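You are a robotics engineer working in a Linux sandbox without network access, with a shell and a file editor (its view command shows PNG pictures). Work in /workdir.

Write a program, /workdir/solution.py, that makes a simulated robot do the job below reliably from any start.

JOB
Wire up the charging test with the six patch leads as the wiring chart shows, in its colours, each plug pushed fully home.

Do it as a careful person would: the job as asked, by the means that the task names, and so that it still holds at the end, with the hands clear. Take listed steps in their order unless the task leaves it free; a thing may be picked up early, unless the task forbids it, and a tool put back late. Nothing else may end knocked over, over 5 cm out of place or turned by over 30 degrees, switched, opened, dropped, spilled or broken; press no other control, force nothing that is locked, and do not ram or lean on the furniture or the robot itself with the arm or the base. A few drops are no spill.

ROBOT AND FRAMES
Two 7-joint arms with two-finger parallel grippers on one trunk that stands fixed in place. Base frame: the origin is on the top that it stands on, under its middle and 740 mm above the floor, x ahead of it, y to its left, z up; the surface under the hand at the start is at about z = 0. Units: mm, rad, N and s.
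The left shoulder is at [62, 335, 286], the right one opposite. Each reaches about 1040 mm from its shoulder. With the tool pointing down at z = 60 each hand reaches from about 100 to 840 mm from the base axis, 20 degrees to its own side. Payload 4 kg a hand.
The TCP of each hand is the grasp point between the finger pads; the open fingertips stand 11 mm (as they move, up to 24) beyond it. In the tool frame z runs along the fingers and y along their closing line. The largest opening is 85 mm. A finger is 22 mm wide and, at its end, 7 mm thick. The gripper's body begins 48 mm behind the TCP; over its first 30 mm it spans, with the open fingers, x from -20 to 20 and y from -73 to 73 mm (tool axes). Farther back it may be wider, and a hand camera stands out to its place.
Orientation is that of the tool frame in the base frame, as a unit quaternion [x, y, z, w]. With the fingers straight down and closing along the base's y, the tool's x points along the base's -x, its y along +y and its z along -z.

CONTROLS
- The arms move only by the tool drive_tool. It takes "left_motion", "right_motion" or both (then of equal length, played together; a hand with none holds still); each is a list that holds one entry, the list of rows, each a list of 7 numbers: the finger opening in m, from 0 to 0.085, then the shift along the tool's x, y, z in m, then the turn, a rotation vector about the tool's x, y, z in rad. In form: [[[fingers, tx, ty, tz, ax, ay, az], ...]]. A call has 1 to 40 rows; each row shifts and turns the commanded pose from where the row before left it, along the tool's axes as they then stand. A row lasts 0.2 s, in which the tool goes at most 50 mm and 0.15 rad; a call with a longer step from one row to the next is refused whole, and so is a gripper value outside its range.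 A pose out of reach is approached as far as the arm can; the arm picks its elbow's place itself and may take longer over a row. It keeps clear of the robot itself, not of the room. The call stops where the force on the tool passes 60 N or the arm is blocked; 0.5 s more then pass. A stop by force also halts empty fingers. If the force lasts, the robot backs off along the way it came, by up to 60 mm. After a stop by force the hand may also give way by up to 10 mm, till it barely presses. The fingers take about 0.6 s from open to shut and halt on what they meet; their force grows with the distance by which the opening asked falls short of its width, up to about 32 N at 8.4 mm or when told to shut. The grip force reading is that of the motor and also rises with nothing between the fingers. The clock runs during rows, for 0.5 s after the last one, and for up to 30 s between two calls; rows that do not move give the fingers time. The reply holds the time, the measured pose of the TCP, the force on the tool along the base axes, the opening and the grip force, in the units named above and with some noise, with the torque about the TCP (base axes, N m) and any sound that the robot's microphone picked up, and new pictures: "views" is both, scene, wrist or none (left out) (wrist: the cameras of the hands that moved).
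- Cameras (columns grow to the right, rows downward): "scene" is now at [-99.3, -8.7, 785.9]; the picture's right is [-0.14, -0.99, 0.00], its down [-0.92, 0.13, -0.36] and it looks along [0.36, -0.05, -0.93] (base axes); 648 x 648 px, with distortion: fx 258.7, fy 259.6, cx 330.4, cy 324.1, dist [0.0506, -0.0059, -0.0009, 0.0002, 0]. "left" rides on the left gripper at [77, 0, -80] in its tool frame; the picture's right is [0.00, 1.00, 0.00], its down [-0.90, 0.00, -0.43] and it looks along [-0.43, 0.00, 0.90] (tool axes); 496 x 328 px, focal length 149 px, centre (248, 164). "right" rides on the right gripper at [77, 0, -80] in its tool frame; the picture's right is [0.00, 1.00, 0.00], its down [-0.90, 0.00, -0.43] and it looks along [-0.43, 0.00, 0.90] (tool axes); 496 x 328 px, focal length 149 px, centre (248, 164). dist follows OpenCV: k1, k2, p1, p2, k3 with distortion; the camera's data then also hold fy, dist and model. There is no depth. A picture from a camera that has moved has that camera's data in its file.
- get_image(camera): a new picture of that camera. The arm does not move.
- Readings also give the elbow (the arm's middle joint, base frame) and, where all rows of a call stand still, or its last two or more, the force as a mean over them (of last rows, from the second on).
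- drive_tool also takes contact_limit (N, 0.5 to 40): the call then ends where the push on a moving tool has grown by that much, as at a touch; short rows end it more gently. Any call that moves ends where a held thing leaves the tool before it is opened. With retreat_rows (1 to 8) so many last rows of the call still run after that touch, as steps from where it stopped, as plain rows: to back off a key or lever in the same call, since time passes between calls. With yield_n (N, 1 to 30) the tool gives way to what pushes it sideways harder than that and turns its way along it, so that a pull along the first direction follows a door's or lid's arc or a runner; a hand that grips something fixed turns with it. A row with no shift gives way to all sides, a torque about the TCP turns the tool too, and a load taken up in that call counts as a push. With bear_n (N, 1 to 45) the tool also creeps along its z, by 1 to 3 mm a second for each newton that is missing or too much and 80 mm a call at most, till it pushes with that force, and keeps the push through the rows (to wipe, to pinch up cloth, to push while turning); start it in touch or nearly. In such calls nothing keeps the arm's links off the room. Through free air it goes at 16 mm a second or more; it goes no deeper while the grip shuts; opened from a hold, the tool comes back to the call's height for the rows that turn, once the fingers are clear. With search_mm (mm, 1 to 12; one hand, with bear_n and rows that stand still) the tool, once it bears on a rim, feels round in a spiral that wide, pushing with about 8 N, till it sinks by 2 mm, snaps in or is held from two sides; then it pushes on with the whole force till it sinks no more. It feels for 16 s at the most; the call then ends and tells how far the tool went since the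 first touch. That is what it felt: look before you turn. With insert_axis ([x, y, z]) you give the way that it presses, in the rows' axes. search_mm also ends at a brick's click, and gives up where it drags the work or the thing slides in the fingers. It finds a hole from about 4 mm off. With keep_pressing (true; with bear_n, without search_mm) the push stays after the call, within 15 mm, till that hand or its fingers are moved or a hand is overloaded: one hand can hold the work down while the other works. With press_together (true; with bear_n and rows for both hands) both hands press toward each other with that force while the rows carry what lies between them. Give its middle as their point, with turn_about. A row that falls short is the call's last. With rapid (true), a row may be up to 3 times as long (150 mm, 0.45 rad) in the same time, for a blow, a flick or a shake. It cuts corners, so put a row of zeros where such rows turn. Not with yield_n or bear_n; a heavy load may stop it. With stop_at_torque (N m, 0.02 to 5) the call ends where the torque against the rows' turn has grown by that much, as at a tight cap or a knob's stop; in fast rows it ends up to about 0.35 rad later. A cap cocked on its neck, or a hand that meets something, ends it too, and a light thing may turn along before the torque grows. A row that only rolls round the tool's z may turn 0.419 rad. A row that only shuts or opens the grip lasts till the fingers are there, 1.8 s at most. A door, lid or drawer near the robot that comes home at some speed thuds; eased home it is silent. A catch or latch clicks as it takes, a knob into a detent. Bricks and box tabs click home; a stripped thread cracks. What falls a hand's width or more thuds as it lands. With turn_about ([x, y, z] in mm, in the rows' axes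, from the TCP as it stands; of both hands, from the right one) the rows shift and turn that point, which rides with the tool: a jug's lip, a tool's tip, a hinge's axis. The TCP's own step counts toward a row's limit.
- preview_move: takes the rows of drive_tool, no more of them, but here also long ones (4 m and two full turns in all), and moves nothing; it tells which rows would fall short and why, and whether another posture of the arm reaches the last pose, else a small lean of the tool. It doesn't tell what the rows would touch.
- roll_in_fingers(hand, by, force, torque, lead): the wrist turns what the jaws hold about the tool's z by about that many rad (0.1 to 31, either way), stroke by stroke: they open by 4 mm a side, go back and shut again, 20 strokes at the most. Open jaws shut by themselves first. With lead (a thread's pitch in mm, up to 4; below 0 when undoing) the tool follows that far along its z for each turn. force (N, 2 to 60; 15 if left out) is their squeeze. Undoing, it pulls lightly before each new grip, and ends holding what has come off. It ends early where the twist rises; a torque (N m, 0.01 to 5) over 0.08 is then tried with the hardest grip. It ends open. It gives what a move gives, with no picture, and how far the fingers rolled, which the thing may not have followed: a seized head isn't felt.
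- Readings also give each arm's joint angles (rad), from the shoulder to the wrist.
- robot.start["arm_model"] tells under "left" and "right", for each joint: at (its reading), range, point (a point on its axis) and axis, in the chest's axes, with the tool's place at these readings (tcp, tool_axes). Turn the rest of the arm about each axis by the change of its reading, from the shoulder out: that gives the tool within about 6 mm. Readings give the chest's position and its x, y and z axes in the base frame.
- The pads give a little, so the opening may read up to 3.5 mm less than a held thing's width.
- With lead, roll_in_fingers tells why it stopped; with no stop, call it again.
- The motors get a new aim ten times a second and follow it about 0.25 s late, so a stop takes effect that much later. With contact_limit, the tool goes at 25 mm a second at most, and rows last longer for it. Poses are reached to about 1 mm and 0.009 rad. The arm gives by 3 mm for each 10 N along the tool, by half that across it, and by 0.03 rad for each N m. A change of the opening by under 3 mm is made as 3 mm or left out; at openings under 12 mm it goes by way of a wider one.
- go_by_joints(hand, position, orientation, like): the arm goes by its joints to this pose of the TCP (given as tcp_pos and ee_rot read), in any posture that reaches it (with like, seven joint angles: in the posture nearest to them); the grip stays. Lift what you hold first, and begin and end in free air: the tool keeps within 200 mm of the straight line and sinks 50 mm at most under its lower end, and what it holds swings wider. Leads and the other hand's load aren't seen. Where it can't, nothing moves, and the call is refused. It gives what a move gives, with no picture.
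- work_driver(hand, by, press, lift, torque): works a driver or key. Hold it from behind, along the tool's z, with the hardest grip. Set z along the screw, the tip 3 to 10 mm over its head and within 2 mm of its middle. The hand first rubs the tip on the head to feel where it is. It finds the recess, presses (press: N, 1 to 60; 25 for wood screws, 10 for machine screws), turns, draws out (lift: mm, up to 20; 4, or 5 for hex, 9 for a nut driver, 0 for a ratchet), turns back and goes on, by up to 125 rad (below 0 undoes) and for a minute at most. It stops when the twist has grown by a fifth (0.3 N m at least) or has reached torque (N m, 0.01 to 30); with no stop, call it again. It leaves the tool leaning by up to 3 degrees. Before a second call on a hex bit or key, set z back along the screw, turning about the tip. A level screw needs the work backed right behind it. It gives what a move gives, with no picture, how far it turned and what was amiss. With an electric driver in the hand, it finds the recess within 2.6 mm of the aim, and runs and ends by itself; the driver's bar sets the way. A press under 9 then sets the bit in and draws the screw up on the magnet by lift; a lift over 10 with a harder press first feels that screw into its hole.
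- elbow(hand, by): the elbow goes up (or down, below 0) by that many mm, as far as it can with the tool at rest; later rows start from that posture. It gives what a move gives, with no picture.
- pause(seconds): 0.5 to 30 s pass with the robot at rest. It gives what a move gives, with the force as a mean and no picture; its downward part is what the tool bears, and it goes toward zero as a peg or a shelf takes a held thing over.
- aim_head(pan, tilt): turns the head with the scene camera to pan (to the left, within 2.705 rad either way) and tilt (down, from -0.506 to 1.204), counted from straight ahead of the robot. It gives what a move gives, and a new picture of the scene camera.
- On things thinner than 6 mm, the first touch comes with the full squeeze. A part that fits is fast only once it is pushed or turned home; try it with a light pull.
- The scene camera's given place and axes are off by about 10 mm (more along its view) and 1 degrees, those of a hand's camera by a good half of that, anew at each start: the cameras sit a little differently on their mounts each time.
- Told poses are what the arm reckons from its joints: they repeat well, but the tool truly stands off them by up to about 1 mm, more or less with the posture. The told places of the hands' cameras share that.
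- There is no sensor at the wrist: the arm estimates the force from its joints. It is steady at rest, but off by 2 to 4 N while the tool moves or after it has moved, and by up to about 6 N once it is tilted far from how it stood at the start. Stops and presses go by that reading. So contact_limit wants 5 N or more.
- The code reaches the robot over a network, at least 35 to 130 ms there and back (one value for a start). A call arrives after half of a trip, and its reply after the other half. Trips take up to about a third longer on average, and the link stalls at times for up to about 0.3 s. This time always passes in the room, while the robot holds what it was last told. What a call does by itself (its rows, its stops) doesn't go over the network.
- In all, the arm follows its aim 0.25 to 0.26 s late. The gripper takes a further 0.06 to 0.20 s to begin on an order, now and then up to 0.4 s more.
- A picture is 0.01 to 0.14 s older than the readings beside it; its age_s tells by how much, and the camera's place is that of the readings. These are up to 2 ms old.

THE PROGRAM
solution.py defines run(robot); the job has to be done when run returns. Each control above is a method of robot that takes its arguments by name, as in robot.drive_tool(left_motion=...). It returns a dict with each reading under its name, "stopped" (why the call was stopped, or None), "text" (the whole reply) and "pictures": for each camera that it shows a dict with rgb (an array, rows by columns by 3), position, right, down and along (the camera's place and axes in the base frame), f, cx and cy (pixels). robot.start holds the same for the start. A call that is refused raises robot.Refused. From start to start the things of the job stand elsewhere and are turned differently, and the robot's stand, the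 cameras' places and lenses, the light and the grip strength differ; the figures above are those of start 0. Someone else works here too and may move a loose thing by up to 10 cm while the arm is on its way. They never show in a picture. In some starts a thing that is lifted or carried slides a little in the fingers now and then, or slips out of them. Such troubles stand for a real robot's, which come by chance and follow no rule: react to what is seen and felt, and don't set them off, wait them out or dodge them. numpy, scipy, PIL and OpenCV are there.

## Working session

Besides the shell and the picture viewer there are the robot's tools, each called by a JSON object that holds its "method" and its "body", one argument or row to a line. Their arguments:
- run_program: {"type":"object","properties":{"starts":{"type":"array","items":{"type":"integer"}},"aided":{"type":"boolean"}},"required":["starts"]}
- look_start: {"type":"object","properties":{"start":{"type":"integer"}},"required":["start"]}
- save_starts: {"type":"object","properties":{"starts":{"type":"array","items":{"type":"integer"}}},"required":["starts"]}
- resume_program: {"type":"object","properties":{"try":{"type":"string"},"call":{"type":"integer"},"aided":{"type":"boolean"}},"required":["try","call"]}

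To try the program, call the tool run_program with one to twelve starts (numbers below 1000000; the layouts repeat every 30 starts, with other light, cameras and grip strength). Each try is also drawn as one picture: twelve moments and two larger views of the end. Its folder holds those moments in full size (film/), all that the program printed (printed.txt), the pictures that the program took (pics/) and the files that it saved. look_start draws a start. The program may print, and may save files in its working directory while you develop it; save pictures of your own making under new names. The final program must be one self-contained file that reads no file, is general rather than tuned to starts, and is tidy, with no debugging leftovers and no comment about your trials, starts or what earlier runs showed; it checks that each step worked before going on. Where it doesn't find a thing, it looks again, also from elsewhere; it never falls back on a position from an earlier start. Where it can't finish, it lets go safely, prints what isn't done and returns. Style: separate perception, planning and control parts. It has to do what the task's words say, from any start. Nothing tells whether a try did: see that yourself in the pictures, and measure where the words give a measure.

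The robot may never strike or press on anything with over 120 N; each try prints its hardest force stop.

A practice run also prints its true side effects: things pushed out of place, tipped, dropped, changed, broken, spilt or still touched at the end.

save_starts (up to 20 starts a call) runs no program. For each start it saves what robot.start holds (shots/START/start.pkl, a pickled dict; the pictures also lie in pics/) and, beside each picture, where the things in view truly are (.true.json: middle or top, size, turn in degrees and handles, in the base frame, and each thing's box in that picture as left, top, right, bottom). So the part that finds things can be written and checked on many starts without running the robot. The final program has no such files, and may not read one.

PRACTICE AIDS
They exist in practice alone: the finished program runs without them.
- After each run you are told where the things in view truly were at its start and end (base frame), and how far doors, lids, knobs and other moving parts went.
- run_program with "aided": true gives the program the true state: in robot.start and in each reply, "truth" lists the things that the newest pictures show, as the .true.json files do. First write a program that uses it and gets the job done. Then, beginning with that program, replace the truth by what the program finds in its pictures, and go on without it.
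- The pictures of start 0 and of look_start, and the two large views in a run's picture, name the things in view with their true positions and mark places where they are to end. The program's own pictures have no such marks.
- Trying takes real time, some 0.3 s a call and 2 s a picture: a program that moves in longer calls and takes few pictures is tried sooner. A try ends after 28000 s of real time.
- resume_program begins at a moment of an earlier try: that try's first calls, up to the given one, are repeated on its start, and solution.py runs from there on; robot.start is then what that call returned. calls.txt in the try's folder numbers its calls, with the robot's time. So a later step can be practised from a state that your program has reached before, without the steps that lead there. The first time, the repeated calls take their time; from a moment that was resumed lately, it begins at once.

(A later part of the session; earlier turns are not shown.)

```bash
cd /workdir && cat src/50_reach.py src/70_hand.py src/90_job.py
```

```text
# ======================================================================================================
# Planning: what the arms can reach
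# ======================================================================================================

# Heights of the TCP: over all fixtures, with a short lead hanging over them, with its lower plug on the bench.
CRUISE_HEIGHT, HANGING_HEIGHT, LANDING_HEIGHT = 215.0, 340.0, 170.0
SPREAD = 70.0  # how far the hand moves sideways once that plug has landed, to open the lead into a V
TOOL_OUTLINE = np.array([(x, side * y, z) for near, far, y, z in (
    (-11, 11, 22, 24), (-20, 20, 45, -22), (-20, 20, 68, -56), (-40, 40, 60, -85), (60, 95, 18, -62),
    (60, 95, 18, -98), (-46, 46, 46, -120), (-46, 85, 46, -170), (-46, 85, 46, -210), (-46, 46, 46, -260))
    for x in (near, far) for side in (-1, 0, 1)], float)

Posture = namedtuple('Posture', 'joints elbow wrist')


def shoulder_of(hand):
    return SHOULDER * [1, SIDE[hand], 1]


def posture(hand, pose, swivel=0.0):
    """The elbow-up posture at this pose with the elbow swung outward by swivel; None out of reach."""
    mirror = np.array([1, SIDE[hand], 1])
    axes = pose.axes * np.outer(mirror, mirror)
    wrist = pose.position * mirror - WRIST_TO_TCP * axes[:, 2]
    span = np.linalg.norm(wrist - SHOULDER)
    if not UPPER_ARM - FOREARM < span < UPPER_ARM + FOREARM:
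        return None
    line = (wrist - SHOULDER) / span
    raised = unit(UP - line[2] * line)
    along = (UPPER_ARM ** 2 - FOREARM ** 2 + span ** 2) / (2 * span)
    upper = (along * line + np.sqrt(UPPER_ARM ** 2 - along ** 2) * (turn(-swivel * line) @ raised)) / UPPER_ARM
    elbow = SHOULDER + UPPER_ARM * upper
    q1, q2 = -np.arctan2(upper[1], upper[0]), np.arccos(upper[2])
    frame = turn([0, 0, -q1]) @ turn([0, q2, 0])
    fore = frame.T @ unit(wrist - elbow)
    q3, q4 = np.arctan2(fore[1], fore[0]), np.arccos(fore[2])
    rest = (frame @ turn([0, 0, q3]) @ turn([0, q4, 0])).T @ axes * [-1, -1, 1]
    q5, q6, q7 = np.arctan2(rest[1, 2], rest[0, 2]), np.arccos(rest[2, 2]), np.arctan2(rest[2, 1], -rest[2, 0])
    return Posture(np.array([q1, q2, q3, q4, q5, q6, q7]), elbow * mirror, wrist * mirror)


def joint_margin(found):
    """How far a posture is from the joints' limits, full stretch and a straight wrist."""
    if found is None:
        return -1.0
    q1, _, _, q4, q5, q6, q7 = found.joints
    return min(2.9 - abs(q1), 2.48 - q4, (q4 - 0.42) / 2, 2.2 - abs(q5), 1.98 - q6, q6 - 0.2, (2.95 - abs(q7)) / 2)


def instrument_gap(panel, points):
    """How far each point is from the block that holds the instruments with their dials and rocker."""
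    u, out, z = panel.local(points)
    knobs = np.hypot(np.maximum(out - 13, 0), np.maximum(np.abs(z - 94) - 22, 0))
    beside = np.maximum(np.abs(u - 278) - 320, 0)
    block = np.hypot(np.maximum(out, 0), np.maximum(z - 162, 0))
    return np.hypot(np.minimum(block, np.where(u > 120, knobs, np.inf)), beside)


def fixture_gap(panel, points, columns=HANDS):
    """How far each point is from the instruments, the wall, the camera's mast and the arms' columns."""
    from_mast = np.hypot(points[:, 0], points[:, 1])
    gaps = [instrument_gap(panel, points), WALL_U - panel.local(points)[0], from_mast - MAST_RADIUS,
            np.maximum(from_mast - MAST_FOOT_RADIUS, points[:, 2] - MAST_FOOT_HEIGHT)]
    u, out, z = panel.local(points)
    for socket in panel.plugged:
        gaps.append(np.hypot(np.maximum(out - STANDS_OUT, 0), np.maximum(np.hypot(u - SOCKETS[socket], z - SOCKET_HEIGHT) - 12, 0)))
    for column in columns:
        offset = points - shoulder_of(column)
        offset[:, 2] = np.maximum(offset[:, 2], 0)
        gaps.append(np.linalg.norm(offset, axis=1) - ARM_RADIUS - 8)
    return np.min(gaps, 0)


def ease(hand, pose, panel):
    """Above 0 where the hand can take this pose without touching anything; 1 is ample."""
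    upright, swung = posture(hand, pose), posture(hand, pose, 0.6)
    if upright is None:
        return -1.0
    shares = np.linspace(0, 1, 6)[:, None]
    links = np.vstack([part for found in (upright, swung) for part in (
        found.elbow + shares * (found.wrist - found.elbow), found.elbow + 0.6 * shares * (shoulder_of(hand) - found.elbow))])
    other = [name for name in HANDS if name != hand]
    return min(max(joint_margin(upright), joint_margin(swung)) / 0.25,
               (fixture_gap(panel, links, other).min() - ARM_RADIUS - 10) / 30,
               (fixture_gap(panel, pose.to_base(TOOL_OUTLINE)).min() - 5) / 15, 1.0)


def bearing(hand, pose):
    """The wrist's direction and distance from the shoulder, and the tool's yaw from that within the wrist's range."""
    offset = pose.position - WRIST_TO_TCP * pose.axes[:, 2] - shoulder_of(hand)
    azimuth = np.arctan2(offset[1], offset[0])
    return np.array([azimuth, np.hypot(*offset[:2]), SIDE[hand] * (SIDE[hand] * (lean_of(pose.axes)[0] - azimuth) % (2 * np.pi))])


def yaw_change(hand, start, goal):
    """By how much the tool turns from start to goal, the way round that the wrist can follow."""
    azimuth, _, twist = bearing(hand, goal) - bearing(hand, start)
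    return wrap(azimuth) + twist


def sweep(hand, start, goal, curved=False):
    """Poses along a straight line, or along a curve round the shoulder."""
    lean, shift = np.array(lean_of(start.axes)), goal.position - start.position
    change = np.r_[yaw_change(hand, start, goal), (lean_of(goal.axes) - lean)[1:]]
    (azimuth, span, _), (goal_azimuth, goal_span, _) = bearing(hand, start), bearing(hand, goal)
    count = int(max(np.linalg.norm(shift) / 40, np.linalg.norm(change) / 0.13)) + 1
    way = []
    for share in np.arange(1, count + 1) / count:
        position, axes = start.position + share * shift, tool_axes(*(lean + share * change))
        if curved:
            wrist = (span + share * (goal_span - span)) * heading(azimuth + share * wrap(goal_azimuth - azimuth))
            position[:2] = (shoulder_of(hand) + wrist + WRIST_TO_TCP * axes[:, 2])[:2]
        way.append(Pose(position, axes))
    return way


def at_height(pose, height):
    return Pose(np.array([*pose.position[:2], height]), pose.axes)


def upright(pose):
    return Pose(pose.position, tool_axes(lean_of(pose.axes)[0]))


def routes(hand, start, goal, panel, lowest=0.0, tether=None):
    """Free ways from start to goal that cross at the height lowest or above, the plainest first.

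    A tether is a point and the distance from it within which the hand has to stay.
    """
    level = max(lowest, start.position[2], goal.position[2])
    least = min(ease(hand, start, panel), ease(hand, goal, panel), 0.05) - 0.05
    anchor, length = tether or (start.position, np.inf)
    length = max(length, *(np.linalg.norm(pose.position - anchor) + 15 for pose in (start, goal)))
    for height in sorted({level, *(max(level, CRUISE_HEIGHT + more) for more in (-60, 0, 60))}):
        over_start, over_goal = at_height(start, height), at_height(goal, height)
        middle = Pose(np.array([300.0, 0, height]), tool_axes(SIDE[hand] * rad(60)))
        for by_way_of, curved in itertools.product(([], [upright(over_start), upright(over_goal)], [middle]), (False, True)):
            corners = [start, over_start, *by_way_of, over_goal, goal]
            way = [pose for a, b in zip(corners, corners[1:]) for pose in sweep(hand, a, b, curved)
                   if not (np.allclose(a.position, b.position) and np.allclose(a.axes, b.axes))]
            if all(np.linalg.norm(pose.position - anchor) < length and ease(hand, pose, panel) >= least for pose in way):
                yield way or [goal]


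def within_reach(hand, pose, panel):
    """The pose, leaning toward the shoulder or away from it as far as the arm needs; None if that is no help."""
    pivot = np.cross(UP, unit((shoulder_of(hand) - pose.position) * [1, 1, 0]))
    leaning = (Pose(pose.position, turn(lean * pivot) @ pose.axes) for lean in rad([0, 12, -12, 24, -24, 36]))
    return next((other for other in leaning if ease(hand, other, panel) > 0.3), None)


def lifting_way(hand, pose, panel):
    """The way up from the pose till a short lead hangs free; None if there is none."""
    tops = (within_reach(hand, at_height(pose, HANGING_HEIGHT - lower), panel) for lower in (0, 60))
    return next(([pose.shifted(50 * UP), top] for top in tops if top), None)


def landing_way(hand, pose, aside, panel):
    """The way down toward the pose on which a hanging lead's other plug lands aside, and what is lost of SPREAD."""
    for lost in (0, 20, 40):
        over = pose.shifted((SPREAD - lost) * aside)
        way = [within_reach(hand, at_height(place, height), panel) for place, height in (
            (pose, HANGING_HEIGHT), (over, LANDING_HEIGHT + 70), (over, LANDING_HEIGHT))]
        if all(way):
            return way, lost
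    return None, np.inf


def look_poses(hand, panel, target, height, near_yaw):
    """Poses that put the hand's camera over the target at about this height, the handiest first."""
    rated = []
    for swing, tilt, extra in itertools.product(rad(np.arange(-150, 181, 30)), rad([0, -15, 15]), (0, 50, 100)):
        axes = tool_axes(near_yaw + swing, tilt)
        camera = target + (height + extra) * (UP - np.tan(tilt + rad(3)) * heading(near_yaw + swing))
        pose = Pose(camera - axes @ CAMERA_IN_TOOL, axes)
        comfort = ease(hand, pose, panel)
        if comfort > 0.2 and panel.local(camera)[1] > 30:
            rated.append((comfort - 0.5 * abs(tilt) - extra / 100 - 0.3 * abs(swing), pose))
    return [pose for _, pose in sorted(rated, key=lambda entry: -entry[0])]


# ======================================================================================================
# Control: one hand
# ======================================================================================================

OPEN, AJAR, SHUT = 26.0, 19.0, 0.0
SNAG = 12.0  # N
PARKED = Pose(np.array([480.0, 330.0, 715.0]), tool_axes(rad(90), 0, rad(-45)))  # of the left hand


class Trouble(Exception):
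    """A step didn't work."""


class NoWay(Trouble):
    """The hand can't get to a pose, and hasn't moved."""


class Hand:
    """Moves one hand and keeps its latest readings and its commanded pose (aim)."""

    def __init__(self, robot, name):
        self.robot, self.name = robot, name
        self.opening, self.mount, self.parked, self.sounds = 85.0, np.zeros(6), False, ''
        self.note(robot.start)
        self.aim, self.settled, self.trail = self.pose, 0, []

    def note(self, reply):
        self.reply = reply
        self.pose = Pose(np.array(reply[f'{self.name}_tcp_pos'], float),
                         Rotation.from_quat(reply[f'{self.name}_ee_rot']).as_matrix())
        self.force = np.array(reply[f'{self.name}_ft_force'], float)
        self.width = reply[f'{self.name}_gripper_width']
        self.sounds += f' {reply.get("heard") or ""}'.rstrip()

    def rows(self, poses):
        return [[self.opening / 1000, *((b.position - a.position) @ a.axes / 1000).tolist(),
                 *turn_between(a.axes, b.axes).tolist()] for a, b in zip([self.aim] + poses, poses)]

    def steps(self, way, step):
        """The way cut into one pose for each row."""
        poses = []
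        for a, b in zip([self.aim] + way, way):
            shift, spin = b.position - a.position, turn_between(a.axes, b.axes)
            count = int(max(np.linalg.norm(shift) / (step + 0.5), np.linalg.norm(spin) / 0.145)) + 1
            poses += [Pose(a.position + share * shift, a.axes @ turn(share * spin))
                      for share in np.arange(1, count + 1) / count]
        return poses

    def drive(self, way, step=40.0, rest=0, picture=False, **options):
        """Drives along the way, step mm a row, and rests for some rows; False if the robot stopped it."""
        poses = self.steps(way, step)
        poses += [poses[-1] if poses else self.aim] * rest
        while poses:
            now, width = poses[:40], self.width
            self.note(self.robot.drive_tool(**{f'{self.name}_motion': [self.rows(now)]}, **options,
                                            views='wrist' if picture and len(poses) <= 40 else 'none'))
            stopped, done, self.aim = self.reply['stopped'], len(now), now[-1]
            if stopped:
                done = 1 + int(np.argmin([np.linalg.norm(np.r_[pose.position - self.pose.position,
                                                               200 * turn_between(pose.axes, self.pose.axes)]) for pose in now]))
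                self.aim, self.settled = self.pose, 0
            self.trail += now[:done]
            if stopped and not ('left the tool' in stopped and abs(self.width - width) < 1.5):
                return False
            poses = self.steps(poses[done:], step) if stopped else poses[done:]
        return True

    def move(self, way, step=40.0, picture=False):
        """Drives through free air and makes sure that the hand arrives. A cord that snags stops it."""
        for _ in range(3):
            finished = self.drive(way, step, int(picture), picture, **({'contact_limit': SNAG} if self.opening == SHUT else {}))
            shift, spin = self.pose.position - self.aim.position, turn_between(self.aim.axes, self.pose.axes)
            arrived = np.linalg.norm(shift) < 2.5 and np.linalg.norm(spin) < 0.025
            self.settled = self.settled + 1 if arrived else 1
            share = max(1 / self.settled, 0.2)
            self.aim = Pose(self.aim.position + share * shift, self.aim.axes @ turn(share * spin))
            if finished and arrived:
                return
            if not finished or np.linalg.norm(shift) > 15:
                break
            way = way[-1:]
        raise Trouble(f'the {self.name} hand did not get to {way[-1].position.round()}: {self.reply["stopped"]}')

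    def can_drive(self, way):
        """Whether the robot itself expects to follow the way."""
        way = way[::-1][::len(way) // 40 + 1][::-1]
        try:
            return 'fall short' not in self.robot.preview_move(**{f'{self.name}_motion': [self.rows(way)]})['text']
        except self.robot.Refused:
            return False

    def swing(self, pose):
        """Goes to a pose in free air by the joints, into the elbow-up posture; False if it can't."""
        try:
            self.note(self.robot.go_by_joints(hand=self.name, position=pose.position.tolist(),
                                              orientation=Rotation.from_matrix(pose.axes).as_quat().tolist(),
                                              like=posture(self.name, pose, 0.2).joints.tolist()))
        except self.robot.Refused:
            return False
        self.aim, self.settled = self.pose, 0
        return np.linalg.norm(self.pose.position - pose.position) < 10

    def grip(self, opening, picture=False):
        if opening != self.opening:
            self.opening = opening
            self.drive([], rest=4 if opening == SHUT else 2, picture=picture)

    def picture(self):
        """The picture at the present pose."""
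        if self.name not in self.reply.get('pictures', {}):
            self.reply = dict(self.reply, pictures=self.robot.get_image(camera=self.name)['pictures'])
        return self.reply['pictures'][self.name]

    def view(self):
        return View(self.picture(), self.mount)


# ======================================================================================================
# The job
# ======================================================================================================

MOST_STEPS = 60


def let_go(bench):
    """Brings the working hand back to an empty state above the bench."""
    for hand in bench.hands.values():
        if hand.parked:
            continue
        if hand.opening == SHUT and hand.width > 2 and hand.pose.position[2] > 35:
            away = max(80 - bench.panel.local(hand.pose.position)[1], 0)
            hand.drive([hand.aim.shifted(-away * bench.panel.inward)], step=10, contact_limit=20)
            hand.drive([at_height(hand.aim, 15)], step=5, contact_limit=6)
        hand.grip(max(hand.opening, OPEN))
        hand.drive([at_height(hand.aim, max(hand.aim.position[2], CLEAR_HEIGHT + 30))], step=15, contact_limit=25)


def next_step(bench, setbacks, lays):
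    """Looks over the bench, anew if something is missing, and plans the next step."""
    for last_try in (False, False, True):
        bench.survey()
        leads, complete = bench.leads()
        working = min(HANDS, key=lambda name: bench.hands[name].parked)
        if complete or bench.ground.fresh or last_try:
            step = Planner(Layout(bench.ground, bench.panel, leads, setbacks, working), lays).next_step()
            if step.cost < np.inf:
                return step
        bench.ground.forget()
    return NO_STEP


def carry_out(bench, step):
    """Takes the step and marks the ground that it may have changed as unseen."""
    spine = step.lead.spine()
    try:
        (insert if isinstance(step, Insert) else lay)(bench, step)
    except Misplaced:
        bench.ground.forget(spine, 110)
        hand = bench.hands[step.grasp.hand]
        bench.ground.add(hand.view(), hand.pose, bench.panel)
        raise
    except Trouble:
        bench.ground.forget(spine, 110)
        raise
    bench.ground.forget(spine, 45)


def wire(bench):
    setbacks, lays = [], Counter()
    for _ in range(MOST_STEPS):
        if len(bench.panel.plugged) == 2 * len(CHART):
            return
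        step = NO_STEP
        try:
            step = next_step(bench, setbacks, lays)
            if step is NO_STEP:
                return
            lays[step.lead.colour] += isinstance(step, Lay)
            carry_out(bench, step)
            if isinstance(step, Insert):
                lays.clear()
        except Trouble as trouble:
            print(f'Trying again: {trouble}.')
            if step.handle:
                setbacks.append((step.handle.centre, step.grasp))
            let_go(bench)


def run(robot):
    bench = Bench(robot)
    try:
        bench.prepare()
        wire(bench)
    except Trouble as trouble:
        print(f'Stopped: {trouble}.')
        let_go(bench)
    plugged = bench.panel.plugged if bench.panel else {}
    for colour, *sockets in CHART:
        for socket in sockets:
            if socket not in plugged:
                print(f'Not done: the {colour} plug for {socket}.')
```

```bash
cd /workdir && cat src/60_plan.py
```

```text
# ======================================================================================================
# Planning: grasps, places and the next step
# ======================================================================================================

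PAD_END, PAD_HALF_WIDTH = 24.0, 11.0
# A short lead as it lies after landing, along the held plug and aside of it: its cord, its other plug, that one's turn.
LANDED_CORD = np.array([(-60, 0), (-100, 0), (-135, 8), (-150, 30), (-125, 55), (-90, 70)], float)
LANDED_PLUG, LANDED_TURN = np.array([-35.0, 100.0]), rad(45)
# Each of these links (by its first socket) comes after those that need the bench before it for their second plug.
AFTER = {'bank S-': ('bank S+',), 'ammeter COM': ('switch OUT', 'bank S-'), 'charger -': ('charger +', 'ammeter COM')}


class Grasp(namedtuple('Grasp', 'hand flip tilt station skew')):
    """The fingertips touch the bench beside a plug or cord, at station along it.

    flip puts the camera at the pin's side. Fingers that come down at a skew turn the thing as they shut.
    """

    def opening(self, handle):
        return handle.WIDTH + (28 if self.skew else 14)

    def yaw(self, handle):
        return handle.yaw + np.pi * self.flip + self.skew

    def pose(self, handle):
        axes = tool_axes(self.yaw(handle), self.tilt)
        pad_end = handle.at(self.station) * [1, 1, 0] + PAD_HALF_WIDTH * abs(np.sin(self.tilt)) * UP
        return Pose(pad_end - PAD_END * axes[:, 2], axes)

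    def holding(self, handle):
        """The hand's pose once the fingers have shut and the thing is laid as the handle lies."""
        return self._replace(skew=0.0).pose(handle)

    def footprint(self, handle):
        """Points of the bench where the fingertips come down."""
        across = self.opening(handle) / 2 + np.arange(-4, 7, 2)
        fingers = handle._replace(centre=handle.at(self.station), yaw=self.yaw(handle))
        return fingers.at(*np.meshgrid(np.arange(-12, 13, 2), np.r_[-across, across]))


def inserting_grasp(hand):
    """The grasp that keeps the fingers clear of the panel and the dials when the plug is home."""
    return Grasp(hand, 0, rad(22), -4.3, 0.0)


def carrying_grasps(skews):
    return [Grasp(hand, flip, rad(tilt), -3 + (-1) ** flip * tilt / 5.5, rad(skew))
            for hand, flip, tilt, skew in itertools.product(HANDS, (0, 1), (0, 12, -12, 24, -24, 36, -36), skews)]


def seated_pose(hand, panel, socket, roll=0.0):
    """The hand's pose with the plug home in the socket."""
    plug = Plug(None, panel.socket(socket, FRONT), panel.yaw, 0)
    level = inserting_grasp(hand).pose(plug).shifted((SOCKET_HEIGHT - BODY_RADIUS) * UP)
    spin = turn(roll * panel.inward)
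    return Pose(plug.centre + spin @ (level.position - plug.centre), spin @ level.axes)


def standing_off(seat, panel):
    """The pose from which the hand approaches a socket, given its pose at the seat."""
    return seat.shifted(20 * UP - 63 * panel.inward)


def inserting_roll(hand, panel, socket):
    """The least roll about the pin with which the hand reaches the socket at ease, and that ease."""
    rated = []
    for roll in rad([0, 7, 14, 21]) * -SIDE[hand]:
        pose = seated_pose(hand, panel, socket, roll)
        reach = min(joint_margin(posture(hand, pose.shifted(-out * panel.inward), 0.3)) for out in (0, 70))
        rated.append((min(reach / 0.15, 1) - abs(roll), roll))
    comfort, roll = max(rated)
    return roll, comfort


def inserting_hands(panel, socket):
    comforts = {hand: inserting_roll(hand, panel, socket)[1] for hand in HANDS}
    return [hand for hand in HANDS if comforts[hand] >= min(max(comforts.values()), 0.7)]


def right_of(plug):
    return heading(plug.yaw - np.pi / 2)


def spots(plugs, along, across=0.0):
    """Points along each of the plugs and across it, to the left."""
    centres, yaws = np.array([plug.centre for plug in plugs]), np.array([plug.yaw for plug in plugs])
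    ahead = np.stack([np.cos(yaws), np.sin(yaws), 0 * yaws], 1)[:, None]
    along, across = (np.reshape(v, (-1, 1)) for v in (along, across))
    return centres[:, None] + along * ahead + across * np.cross(UP, ahead)


def bights_of(lead):
    """Places to hold the lead's cord by, each with its distance along the lead from the first plug."""
    last = len(lead.cord) - 6 if lead.socket is None else min(len(lead.cord) - 6, 30)
    runs = [(index, lead.cord[index + 2] - lead.cord[index - 2]) for index in range(6, last, 6)]
    return [(Bight(lead.colour, lead.cord[index], np.arctan2(run[1], run[0]), 1.0), index * CORD_STEP - TAIL) for index, run in runs]


def twist_cost(colour, hand, start, goal):
    """The cost of twisting a cord that stays on the bench while the hand goes from start to goal."""
    return (0.12 if colour == 'black' else 0.35) * yaw_change(hand, start, goal) ** 2


class Wiring(namedtuple('Wiring', 'colour first second side')):
    """A way to wire a short lead: while one plug goes into the first socket, the other waits to one side (1 is right)."""

    def spans(self):
        return [(SOCKETS[self.first], SOCKETS[self.second]), (SOCKETS[self.first], SOCKETS[self.first] + 125 * self.side)]

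    def waiting(self, panel):
        return Plug(self.colour, panel.at(SOCKETS[self.first] + LANDED_PLUG[1] * self.side, 85, BODY_RADIUS),
                    panel.yaw - self.side * LANDED_TURN, 1.0)


# With a side, the whole lead goes through the air and its other plug lands to that side of the held one.
Insert = namedtuple('Insert', 'cost lead handle grasp side socket')
Lay = namedtuple('Lay', 'cost lead handle grasp side place')
Place = namedtuple('Place', 'cost place onward')  # onward: a plug as it will lie, and the socket that it is to go to
NO_STEP = Lay(np.inf, *[None] * 5)


def cheapest(steps):
    return min(steps, key=lambda step: step.cost, default=NO_STEP)


def dearer(step, by):
    return step._replace(cost=step.cost + by)


class Layout:
    """Rates grasps and places with the leads as they lie now. Costs of a few units are harmless."""

    def __init__(self, ground, panel, leads, setbacks, working_hand):
        self.ground, self.panel, self.leads = ground, panel, leads
        self.setbacks, self.working_hand = setbacks, working_hand
        self.wired = [link for link in CHART if all(socket in panel.plugged for socket in link[1:])]
        self.loops = panel.loops(link for link in self.wired if link[0] != 'black')
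        self.taken = (cv2.GaussianBlur(ground.cover.max(2), (0, 0), 0.8) > 0.42).astype(np.float32)
        self.seats = {socket: {hand: seated_pose(hand, panel, socket) for hand in inserting_hands(panel, socket)}
                      for socket in SOCKETS}

    def room_without(self, points):
        """The distance from each cell to the nearest thing, leaving out what lies along the points."""
        taken = (self.taken > 0) & ~self.ground.near(points, 10) | (self.ground.sharpness == 0) & ~self.ground.near(points, 25)
        for lead in self.leads:
            spine = lead.spine()
            taken |= self.ground.near(spine[cKDTree(points[:, :2]).query(spine[:, :2])[0] > 2], 3)
        return cv2.distanceTransform((~taken).astype(np.uint8), cv2.DIST_L2, 3)

    def shade(self, points, spans):
        """For each row of points, the cost of lying under or close to loops on these spans."""
        return np.clip((self.panel.depth_in_loops(points, spans).max(1) + 15) / 8, 0, 7)

    def tightness(self, room, plugs, margin):
        """For each plug, the cost of having less than this margin of free bench round its fingers' room."""
        spines = spots(plugs, [TAIL - 30, TAIL, REAR, -6, 6, TIP - 8])
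        free = (self.ground.read(room, spines) + [22, 10, 0, 0, 0, 12]).min(1)
        return np.maximum(21 + margin - free, 0) / 8 + 3 * (free < 19) + self.shade(spines[:, 1:], self.loops)

    def covers(self, upper, lower):
        """Whether one lead lies on top of the other anywhere."""
        spine = lower.spine()
        touching = spine[cKDTree(upper.spine()[:, :2]).query(spine[:, :2])[0] < 5]
        if upper is lower or not len(touching):
            return False
        around = touching[:, None] + 1.3 * np.array([[0, 0, 0], X_STEP, -X_STEP, Y_STEP, -Y_STEP])
        return self.ground.read(cv2.dilate(self.ground.layer(lower.colour), np.ones((2, 2))), around).mean(1).min() < 0.35

    def grasp_cost(self, grasp, handle, lifted):
        """The cost of reaching the handle like this and raising it, with the whole lead if lifted."""
        pose = grasp.pose(handle)
        comfort = ease(grasp.hand, pose, self.panel)
        if comfort > 0:
            comfort = min(comfort, ease(grasp.hand, pose.shifted(55 * UP), self.panel))
        if comfort <= 0 or lifted and not lifting_way(grasp.hand, pose, self.panel):
            return np.inf
        failed = sum(1.5 + 3 * (grasp == tried) for centre, tried in self.setbacks if np.linalg.norm(centre - handle.centre) < 12)
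        return 2 * (1 - comfort) + failed + 0.4 * (grasp.hand != self.working_hand)

    def crowding(self, grasp, handle):
        """How much lies where the fingers come down: 0 if nothing, 1 for about a cord."""
        return self.ground.read(self.taken, grasp.footprint(handle)).sum() / 10

    def inserting(self, plug, socket, lifted):
        """The cost and the grasp for taking the plug straight to the socket."""
        rated = []
        for hand, seat in self.seats[socket].items():
            grasp = inserting_grasp(hand)
            twist = 0 if lifted else twist_cost(plug.colour, hand, grasp.pose(plug), seat)
            rated.append((self.grasp_cost(grasp, plug, lifted) + twist, grasp))
        return min(rated)

    def carrying(self, handle, lifted):
        """The grasps that can move the plug or cord, each with its cost, the best first."""
        rated = []
        for skews in ((0,), (-35, 35)):
            if not rated or rated[0][0] > 2.5:
                costs = [(self.grasp_cost(grasp, handle, lifted), grasp) for grasp in carrying_grasps(skews)]
                rated += [(cost + 0.6 * abs(grasp.tilt) + 2 * abs(grasp.skew) + 2.5 * self.crowding(grasp, handle), grasp)
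                          for cost, grasp in costs if cost < np.inf]
                rated.sort()
        return rated

    def wiring_cost(self, wiring):
        """The cost of landing the second plug for this wiring and of taking it from there to its socket."""
        waiting = wiring.waiting(self.panel)
        lost = min(landing_way(hand, standing_off(seat, self.panel), wiring.side * self.panel.along, self.panel)[1]
                   for hand, seat in self.seats[wiring.first].items())
        return lost / 15 + 2 * self.shade(spots([waiting], [TAIL, TIP]), self.loops)[0] + min(self.inserting(waiting, wiring.second, False)[0], 12)


class Moves:
    """Finds the cheapest way to move a lead for some purpose."""

    def __init__(self, layout):
        self.layout, self.panel = layout, layout.panel

    def places(self, colour, us, outs, swings):
        return [Plug(colour, self.panel.at(u, out, BODY_RADIUS), wrap(self.panel.yaw + swing), 1.0)
                for u, out, swing in itertools.product(us, outs, rad(swings))]

    def displaced(self, handle):
        """The handle at other places round about, turned as it is."""
        return [handle._replace(centre=handle.centre + distance * heading(direction))
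                for distance, direction in itertools.product((50, 80, 115, 150, 190, 230), rad(np.arange(0, 360, 20)))]

    def laying_cost(self, handle, grasp, side, place):
        pose = grasp.holding(place)
        comfort = min(ease(grasp.hand, pose.shifted(height * UP), self.panel) for height in (0, 65))
        if comfort <= 0:
            return np.inf
        if side:
            return 1.5 * (1 - comfort) + landing_way(grasp.hand, pose, side * right_of(place), self.panel)[1] / 25
        return 1.5 * (1 - comfort) + twist_cost(handle.colour, grasp.hand, grasp.pose(handle), pose)

    def best_lay(self, lead, handle, places, side=0):
        """The cheapest Lay that takes the handle to one of the places."""
        best, grasps = NO_STEP, self.layout.carrying(handle, bool(side))[:8]
        for cost, place, onward in sorted(places, key=lambda entry: entry.cost)[:500] if grasps else ():
            if cost + grasps[0][0] >= best.cost:
                break
            if onward:
                cost += min(self.layout.inserting(*onward, bool(side))[0], 8)
            for grasp_cost, grasp in grasps:
                if cost + grasp_cost >= best.cost:
                    break
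                best = cheapest([best, Lay(cost + grasp_cost + self.laying_cost(handle, grasp, side, place), lead, handle, grasp, side, place)])
        return best

    def staging(self, lead, wiring, keep_clear=(), keep_off=None):
        """Lifts the whole lead and lays it on free bench, ready for the wiring and off the spans to keep clear."""
        layout, options = self.layout, []
        room = layout.room_without(lead.spine())
        helds = self.places(lead.colour, np.arange(-200, 641, 28), (70, 100, 130, 165, 200, 240, 280), np.arange(-150, 181, 30))
        for plug in lead.plugs:
            side = lead.curl(plug)
            landings = [held._replace(centre=held.at(*LANDED_PLUG * [1, -side]), yaw=held.yaw - side * LANDED_TURN) for held in helds]
            cords = spots(helds, *(LANDED_CORD * [1, -side]).T)
            outlines = np.concatenate([cords, spots(helds, [TAIL, TIP]), spots(landings, [TAIL, TIP])], 1)
            costs = layout.tightness(room, helds, 5) + layout.tightness(room, landings, 15)
            costs += np.minimum((layout.ground.read(room, cords) < 12).sum(1), 3) + layout.shade(cords, layout.loops) / 3
            costs += np.maximum(25 - fixture_gap(self.panel, outlines.reshape(-1, 3)), 0).reshape(len(helds), -1).max(1) / 5
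            costs += np.linalg.norm(outlines[:, -3] - plug.centre, axis=1) / 400 + 0.3 * np.abs([held.yaw for held in helds])
            for weight, spans in keep_clear:
                costs += weight * layout.shade(outlines, spans)
            if keep_off is not None:
                costs += 6 * (cKDTree(keep_off).query(outlines)[0].min(1) < 30)
            firsts = helds if side == wiring.side else landings
            options.append(self.best_lay(lead, plug, [Place(cost + (side != wiring.side), held, (first, wiring.first))
                                                      for cost, held, first in zip(costs, helds, firsts)], side))
        return cheapest(options)

    def shifting(self, lead, plug, socket, anchor):
        """Lays one plug ready for the socket while its cord's other end stays at anchor."""
        plugs = self.places(plug.colour, SOCKETS[socket] + np.arange(-180, 141, 20), (75, 95, 120, 150, 185, 220, 260),
                            [0, 25, -25, 55, -55, 90, -90])
        costs = self.layout.tightness(self.layout.room_without(plug.spine()), plugs, 6)
        slack = CORD_LENGTH[plug.colour] - 80
        places = [Place(cost + max(np.linalg.norm(place.at(TAIL) - anchor) - slack, 0) / 8 + 0.7 * abs(wrap(place.yaw - self.panel.yaw))
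                        + np.linalg.norm(place.centre - self.panel.socket(socket, 90)) / 150, place, (place, socket))
                  for cost, place in zip(costs, plugs) if np.linalg.norm(place.centre - plug.centre) > 25]
        return self.best_lay(lead, plug, places)

    def freeing(self, lead):
        """Draws the cord over the bench so that its first plug comes to lie in the open."""
        layout, plug = self.layout, lead.plugs[0]
        room, options = layout.room_without(lead.spine()), []
        for bight, run in bights_of(lead):
            targets = self.displaced(bight)
            pulls = [target.centre - plug.centre for target in targets]
            trailing = [plug._replace(centre=plug.centre + unit(pull) * max(np.linalg.norm(pull) - run, 0),
                                      yaw=np.arctan2(-pull[1], -pull[0])) for pull in pulls]
            centres = np.array([after.centre for after in trailing])
            costs = layout.tightness(room, trailing, 10) + layout.shade(spots(targets, 0), layout.loops)
            costs += layout.shade(spots([bight], 0), layout.loops) + np.linalg.norm(pulls, axis=1) / 300
            costs += np.maximum(110 - fixture_gap(self.panel, centres), 0) / 15 + 8 * (np.linalg.norm(centres - plug.centre, axis=1) < 30)
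            if lead.socket:
                reach = np.linalg.norm(spots(targets, 0)[:, 0] - self.panel.socket(lead.socket, STANDS_OUT), axis=1)
                costs += np.where(reach > CORD_LENGTH[lead.colour] - run + 10, np.inf, 0)
            options.append(self.best_lay(lead, bight, [Place(cost, target, None) for cost, target in zip(costs, targets)]))
        return cheapest(options)

    def drawing_out(self, lead, spans, keep_off=None):
        """Takes the long lead where it lies deepest under the spans, or on the points to keep off, and draws that part away."""
        layout, options = self.layout, []
        room = layout.room_without(lead.spine())

        def depth(points, under):
            nearness = -np.inf if keep_off is None else 30 - cKDTree(keep_off).query(points)[0]
            return np.maximum(self.panel.depth_in_loops(points, under), nearness)

        handles = [*lead.plugs, *(bight for bight, _ in bights_of(lead))]
        depths = np.array([depth(handle.spine(), spans).max() for handle in handles])
        for handle, own_depth in zip(handles, depths):
            if own_depth > -40:
                targets = self.displaced(handle)
                centres = spots(targets, 0)[:, 0]
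                passed = layout.ground.read(room, np.linspace(handle.centre, centres, 12)[3:]) < 20
                costs = np.maximum(depth(centres, [SOCKET_U[[0, -1]]]) + 95, 0) / 15 + layout.tightness(room, targets, 10) / 3
                costs += np.linalg.norm(centres - handle.centre, axis=1) / 150 + 3 * passed.mean(0) + (depths.max() - own_depth) / 25
                costs += self.panel.local(handle.centre)[1] / 100 + layout.shade(spots([handle], 0), layout.loops)
                options.append(self.best_lay(lead, handle, [Place(cost, target, None) for cost, target in zip(costs, targets)]))
        return cheapest(options)


class Planner:
    """Chooses the next step: it inserts a plug, or lays a lead ready for that or out of another's way."""

    def __init__(self, layout, lays):
        self.layout, self.panel, self.moves, self.lays = layout, layout.panel, Moves(layout), lays
        self.open = [link for link in CHART if link not in layout.wired]

    def or_freeing(self, lead, lay):
        """The lay, or else a pull at the cord where that is easier; both get dearer the more the lead was moved."""
        if lay.cost > 11:
            turned = lead._replace(plugs=lead.plugs[::-1], cord=lead.cord[::-1])
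            lay = cheapest([lay] + [dearer(self.moves.freeing(end), 10) for end in (lead, turned)[:len(lead.plugs)]])
        return dearer(lay, 2 + 2 * self.lays[lead.colour])

    def inserting(self, lead, plug, socket, side=0):
        cost, grasp = self.layout.inserting(plug, socket, bool(side))
        return Insert(cost + 6 * self.layout.crowding(grasp, plug), lead, plug, grasp, side, socket)

    def plugging(self, lead, plug, socket, anchor):
        """The best step toward getting this plug into the socket while the rest of its lead stays at anchor."""
        direct = self.inserting(lead, plug, socket)
        if direct.cost < 3:
            return direct
        return cheapest([direct, self.or_freeing(lead, self.moves.shifting(lead, plug, socket, anchor))])

    def beginning(self, lead, wiring):
        """The best step toward the wiring with this loose short lead."""
        direct = cheapest(dearer(self.inserting(lead, plug, wiring.first, wiring.side), 10 * (lead.curl(plug) != wiring.side))
                          for plug in lead.plugs)
        if direct.cost < 3:
            return direct
        return cheapest([direct, self.or_freeing(lead, self.moves.staging(lead, wiring))])

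    def wirings(self, link):
        """The ways to wire a short link, each with its cost, the best first."""
        ways = [Wiring(link[0], *order, side) for order in (link[1:], link[:0:-1]) for side in (-1, 1)]
        return sorted((self.layout.wiring_cost(wiring), wiring) for wiring in ways)

    def clearing(self, lead, wiring, wanted):
        """The best step that takes a lead out of the way of the wiring and off the lead that is wanted for it."""
        keep_off = wanted.spine() if wanted is not lead else None
        if lead.colour == 'black':
            return dearer(self.moves.drawing_out(lead, wiring.spans(), keep_off), 2 + 2 * self.lays['black'])
        own = [link for link in self.open if link[0] == lead.colour][-1]
        others = [(SOCKETS[left], SOCKETS[right]) for colour, left, right in self.open if colour not in (lead.colour, 'black')]
        return self.or_freeing(lead, self.moves.staging(lead, self.wirings(own)[0][1], [(3, wiring.spans()), (0.5, others)], keep_off))

    def in_the_way(self, wanted, wiring):
        """The leads that have to be moved before the wanted one can be wired like this."""
        leads = [lead for lead in self.layout.leads if lead is not wanted]
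        return [lead for lead in leads if self.panel.depth_in_loops(lead.spine(), wiring.spans()).max() > 8
                or self.layout.covers(lead, wanted)]

    def short_step(self, links):
        """The best step toward one of these short links; no other lead is to lie under its loop once it is wired."""
        layout, options = self.layout, []
        band = [(SOCKETS[left], SOCKETS[right]) for colour, left, right in self.open if colour != 'black']
        for link in links:
            for (cost, wiring), lead in itertools.product(self.wirings(link), layout.leads):
                if lead.colour == link[0]:
                    in_the_way = self.in_the_way(lead, wiring)
                    cost += 3 * (link[0] != 'red') + 4 * (link[0] == 'red' and self.panel.depth_in_loops(lead.spine(), band).max() < 0)
                    options.append((cost + 10 * len(in_the_way), wiring, lead, in_the_way))
        best = NO_STEP
        for cost, wiring, lead, in_the_way in sorted(options, key=lambda option: option[0])[:5]:
            if cost + 2 * len(in_the_way) < best.cost:
                on_top = [upper for upper in layout.leads if any(layout.covers(upper, lower) for lower in in_the_way)]
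                movable = {id(other): other for other in in_the_way + on_top}.values()
                steps = [dearer(self.clearing(other, wiring, lead), 4 * sum(layout.covers(upper, other) for upper in layout.leads))
                         for other in movable]
                if cheapest(steps).cost > 20 * len(in_the_way):
                    steps.append(dearer(self.beginning(lead, wiring), 20 * len(in_the_way)))
                best = cheapest([best, dearer(cheapest(steps), cost)])
        return best

    def next_step(self):
        leads = self.layout.leads
        for colour, *sockets in self.open:
            for socket, other in (sockets, sockets[::-1]):
                if other in self.panel.plugged:
                    return cheapest(self.plugging(lead, lead.plugs[0], socket, self.panel.socket(other, STANDS_OUT))
                                    for lead in leads if lead.socket == other)
        due = [link for link in self.open if all(socket in self.panel.plugged for socket in AFTER.get(link[1], ()))]
        if due[0][0] != 'black':
            return self.short_step(due)
        return cheapest(self.plugging(lead, plug, socket, lead.plugs[index - 1].at(TAIL))
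                        for lead in leads for index, plug in enumerate(lead.plugs) for socket in due[0][1:])
```

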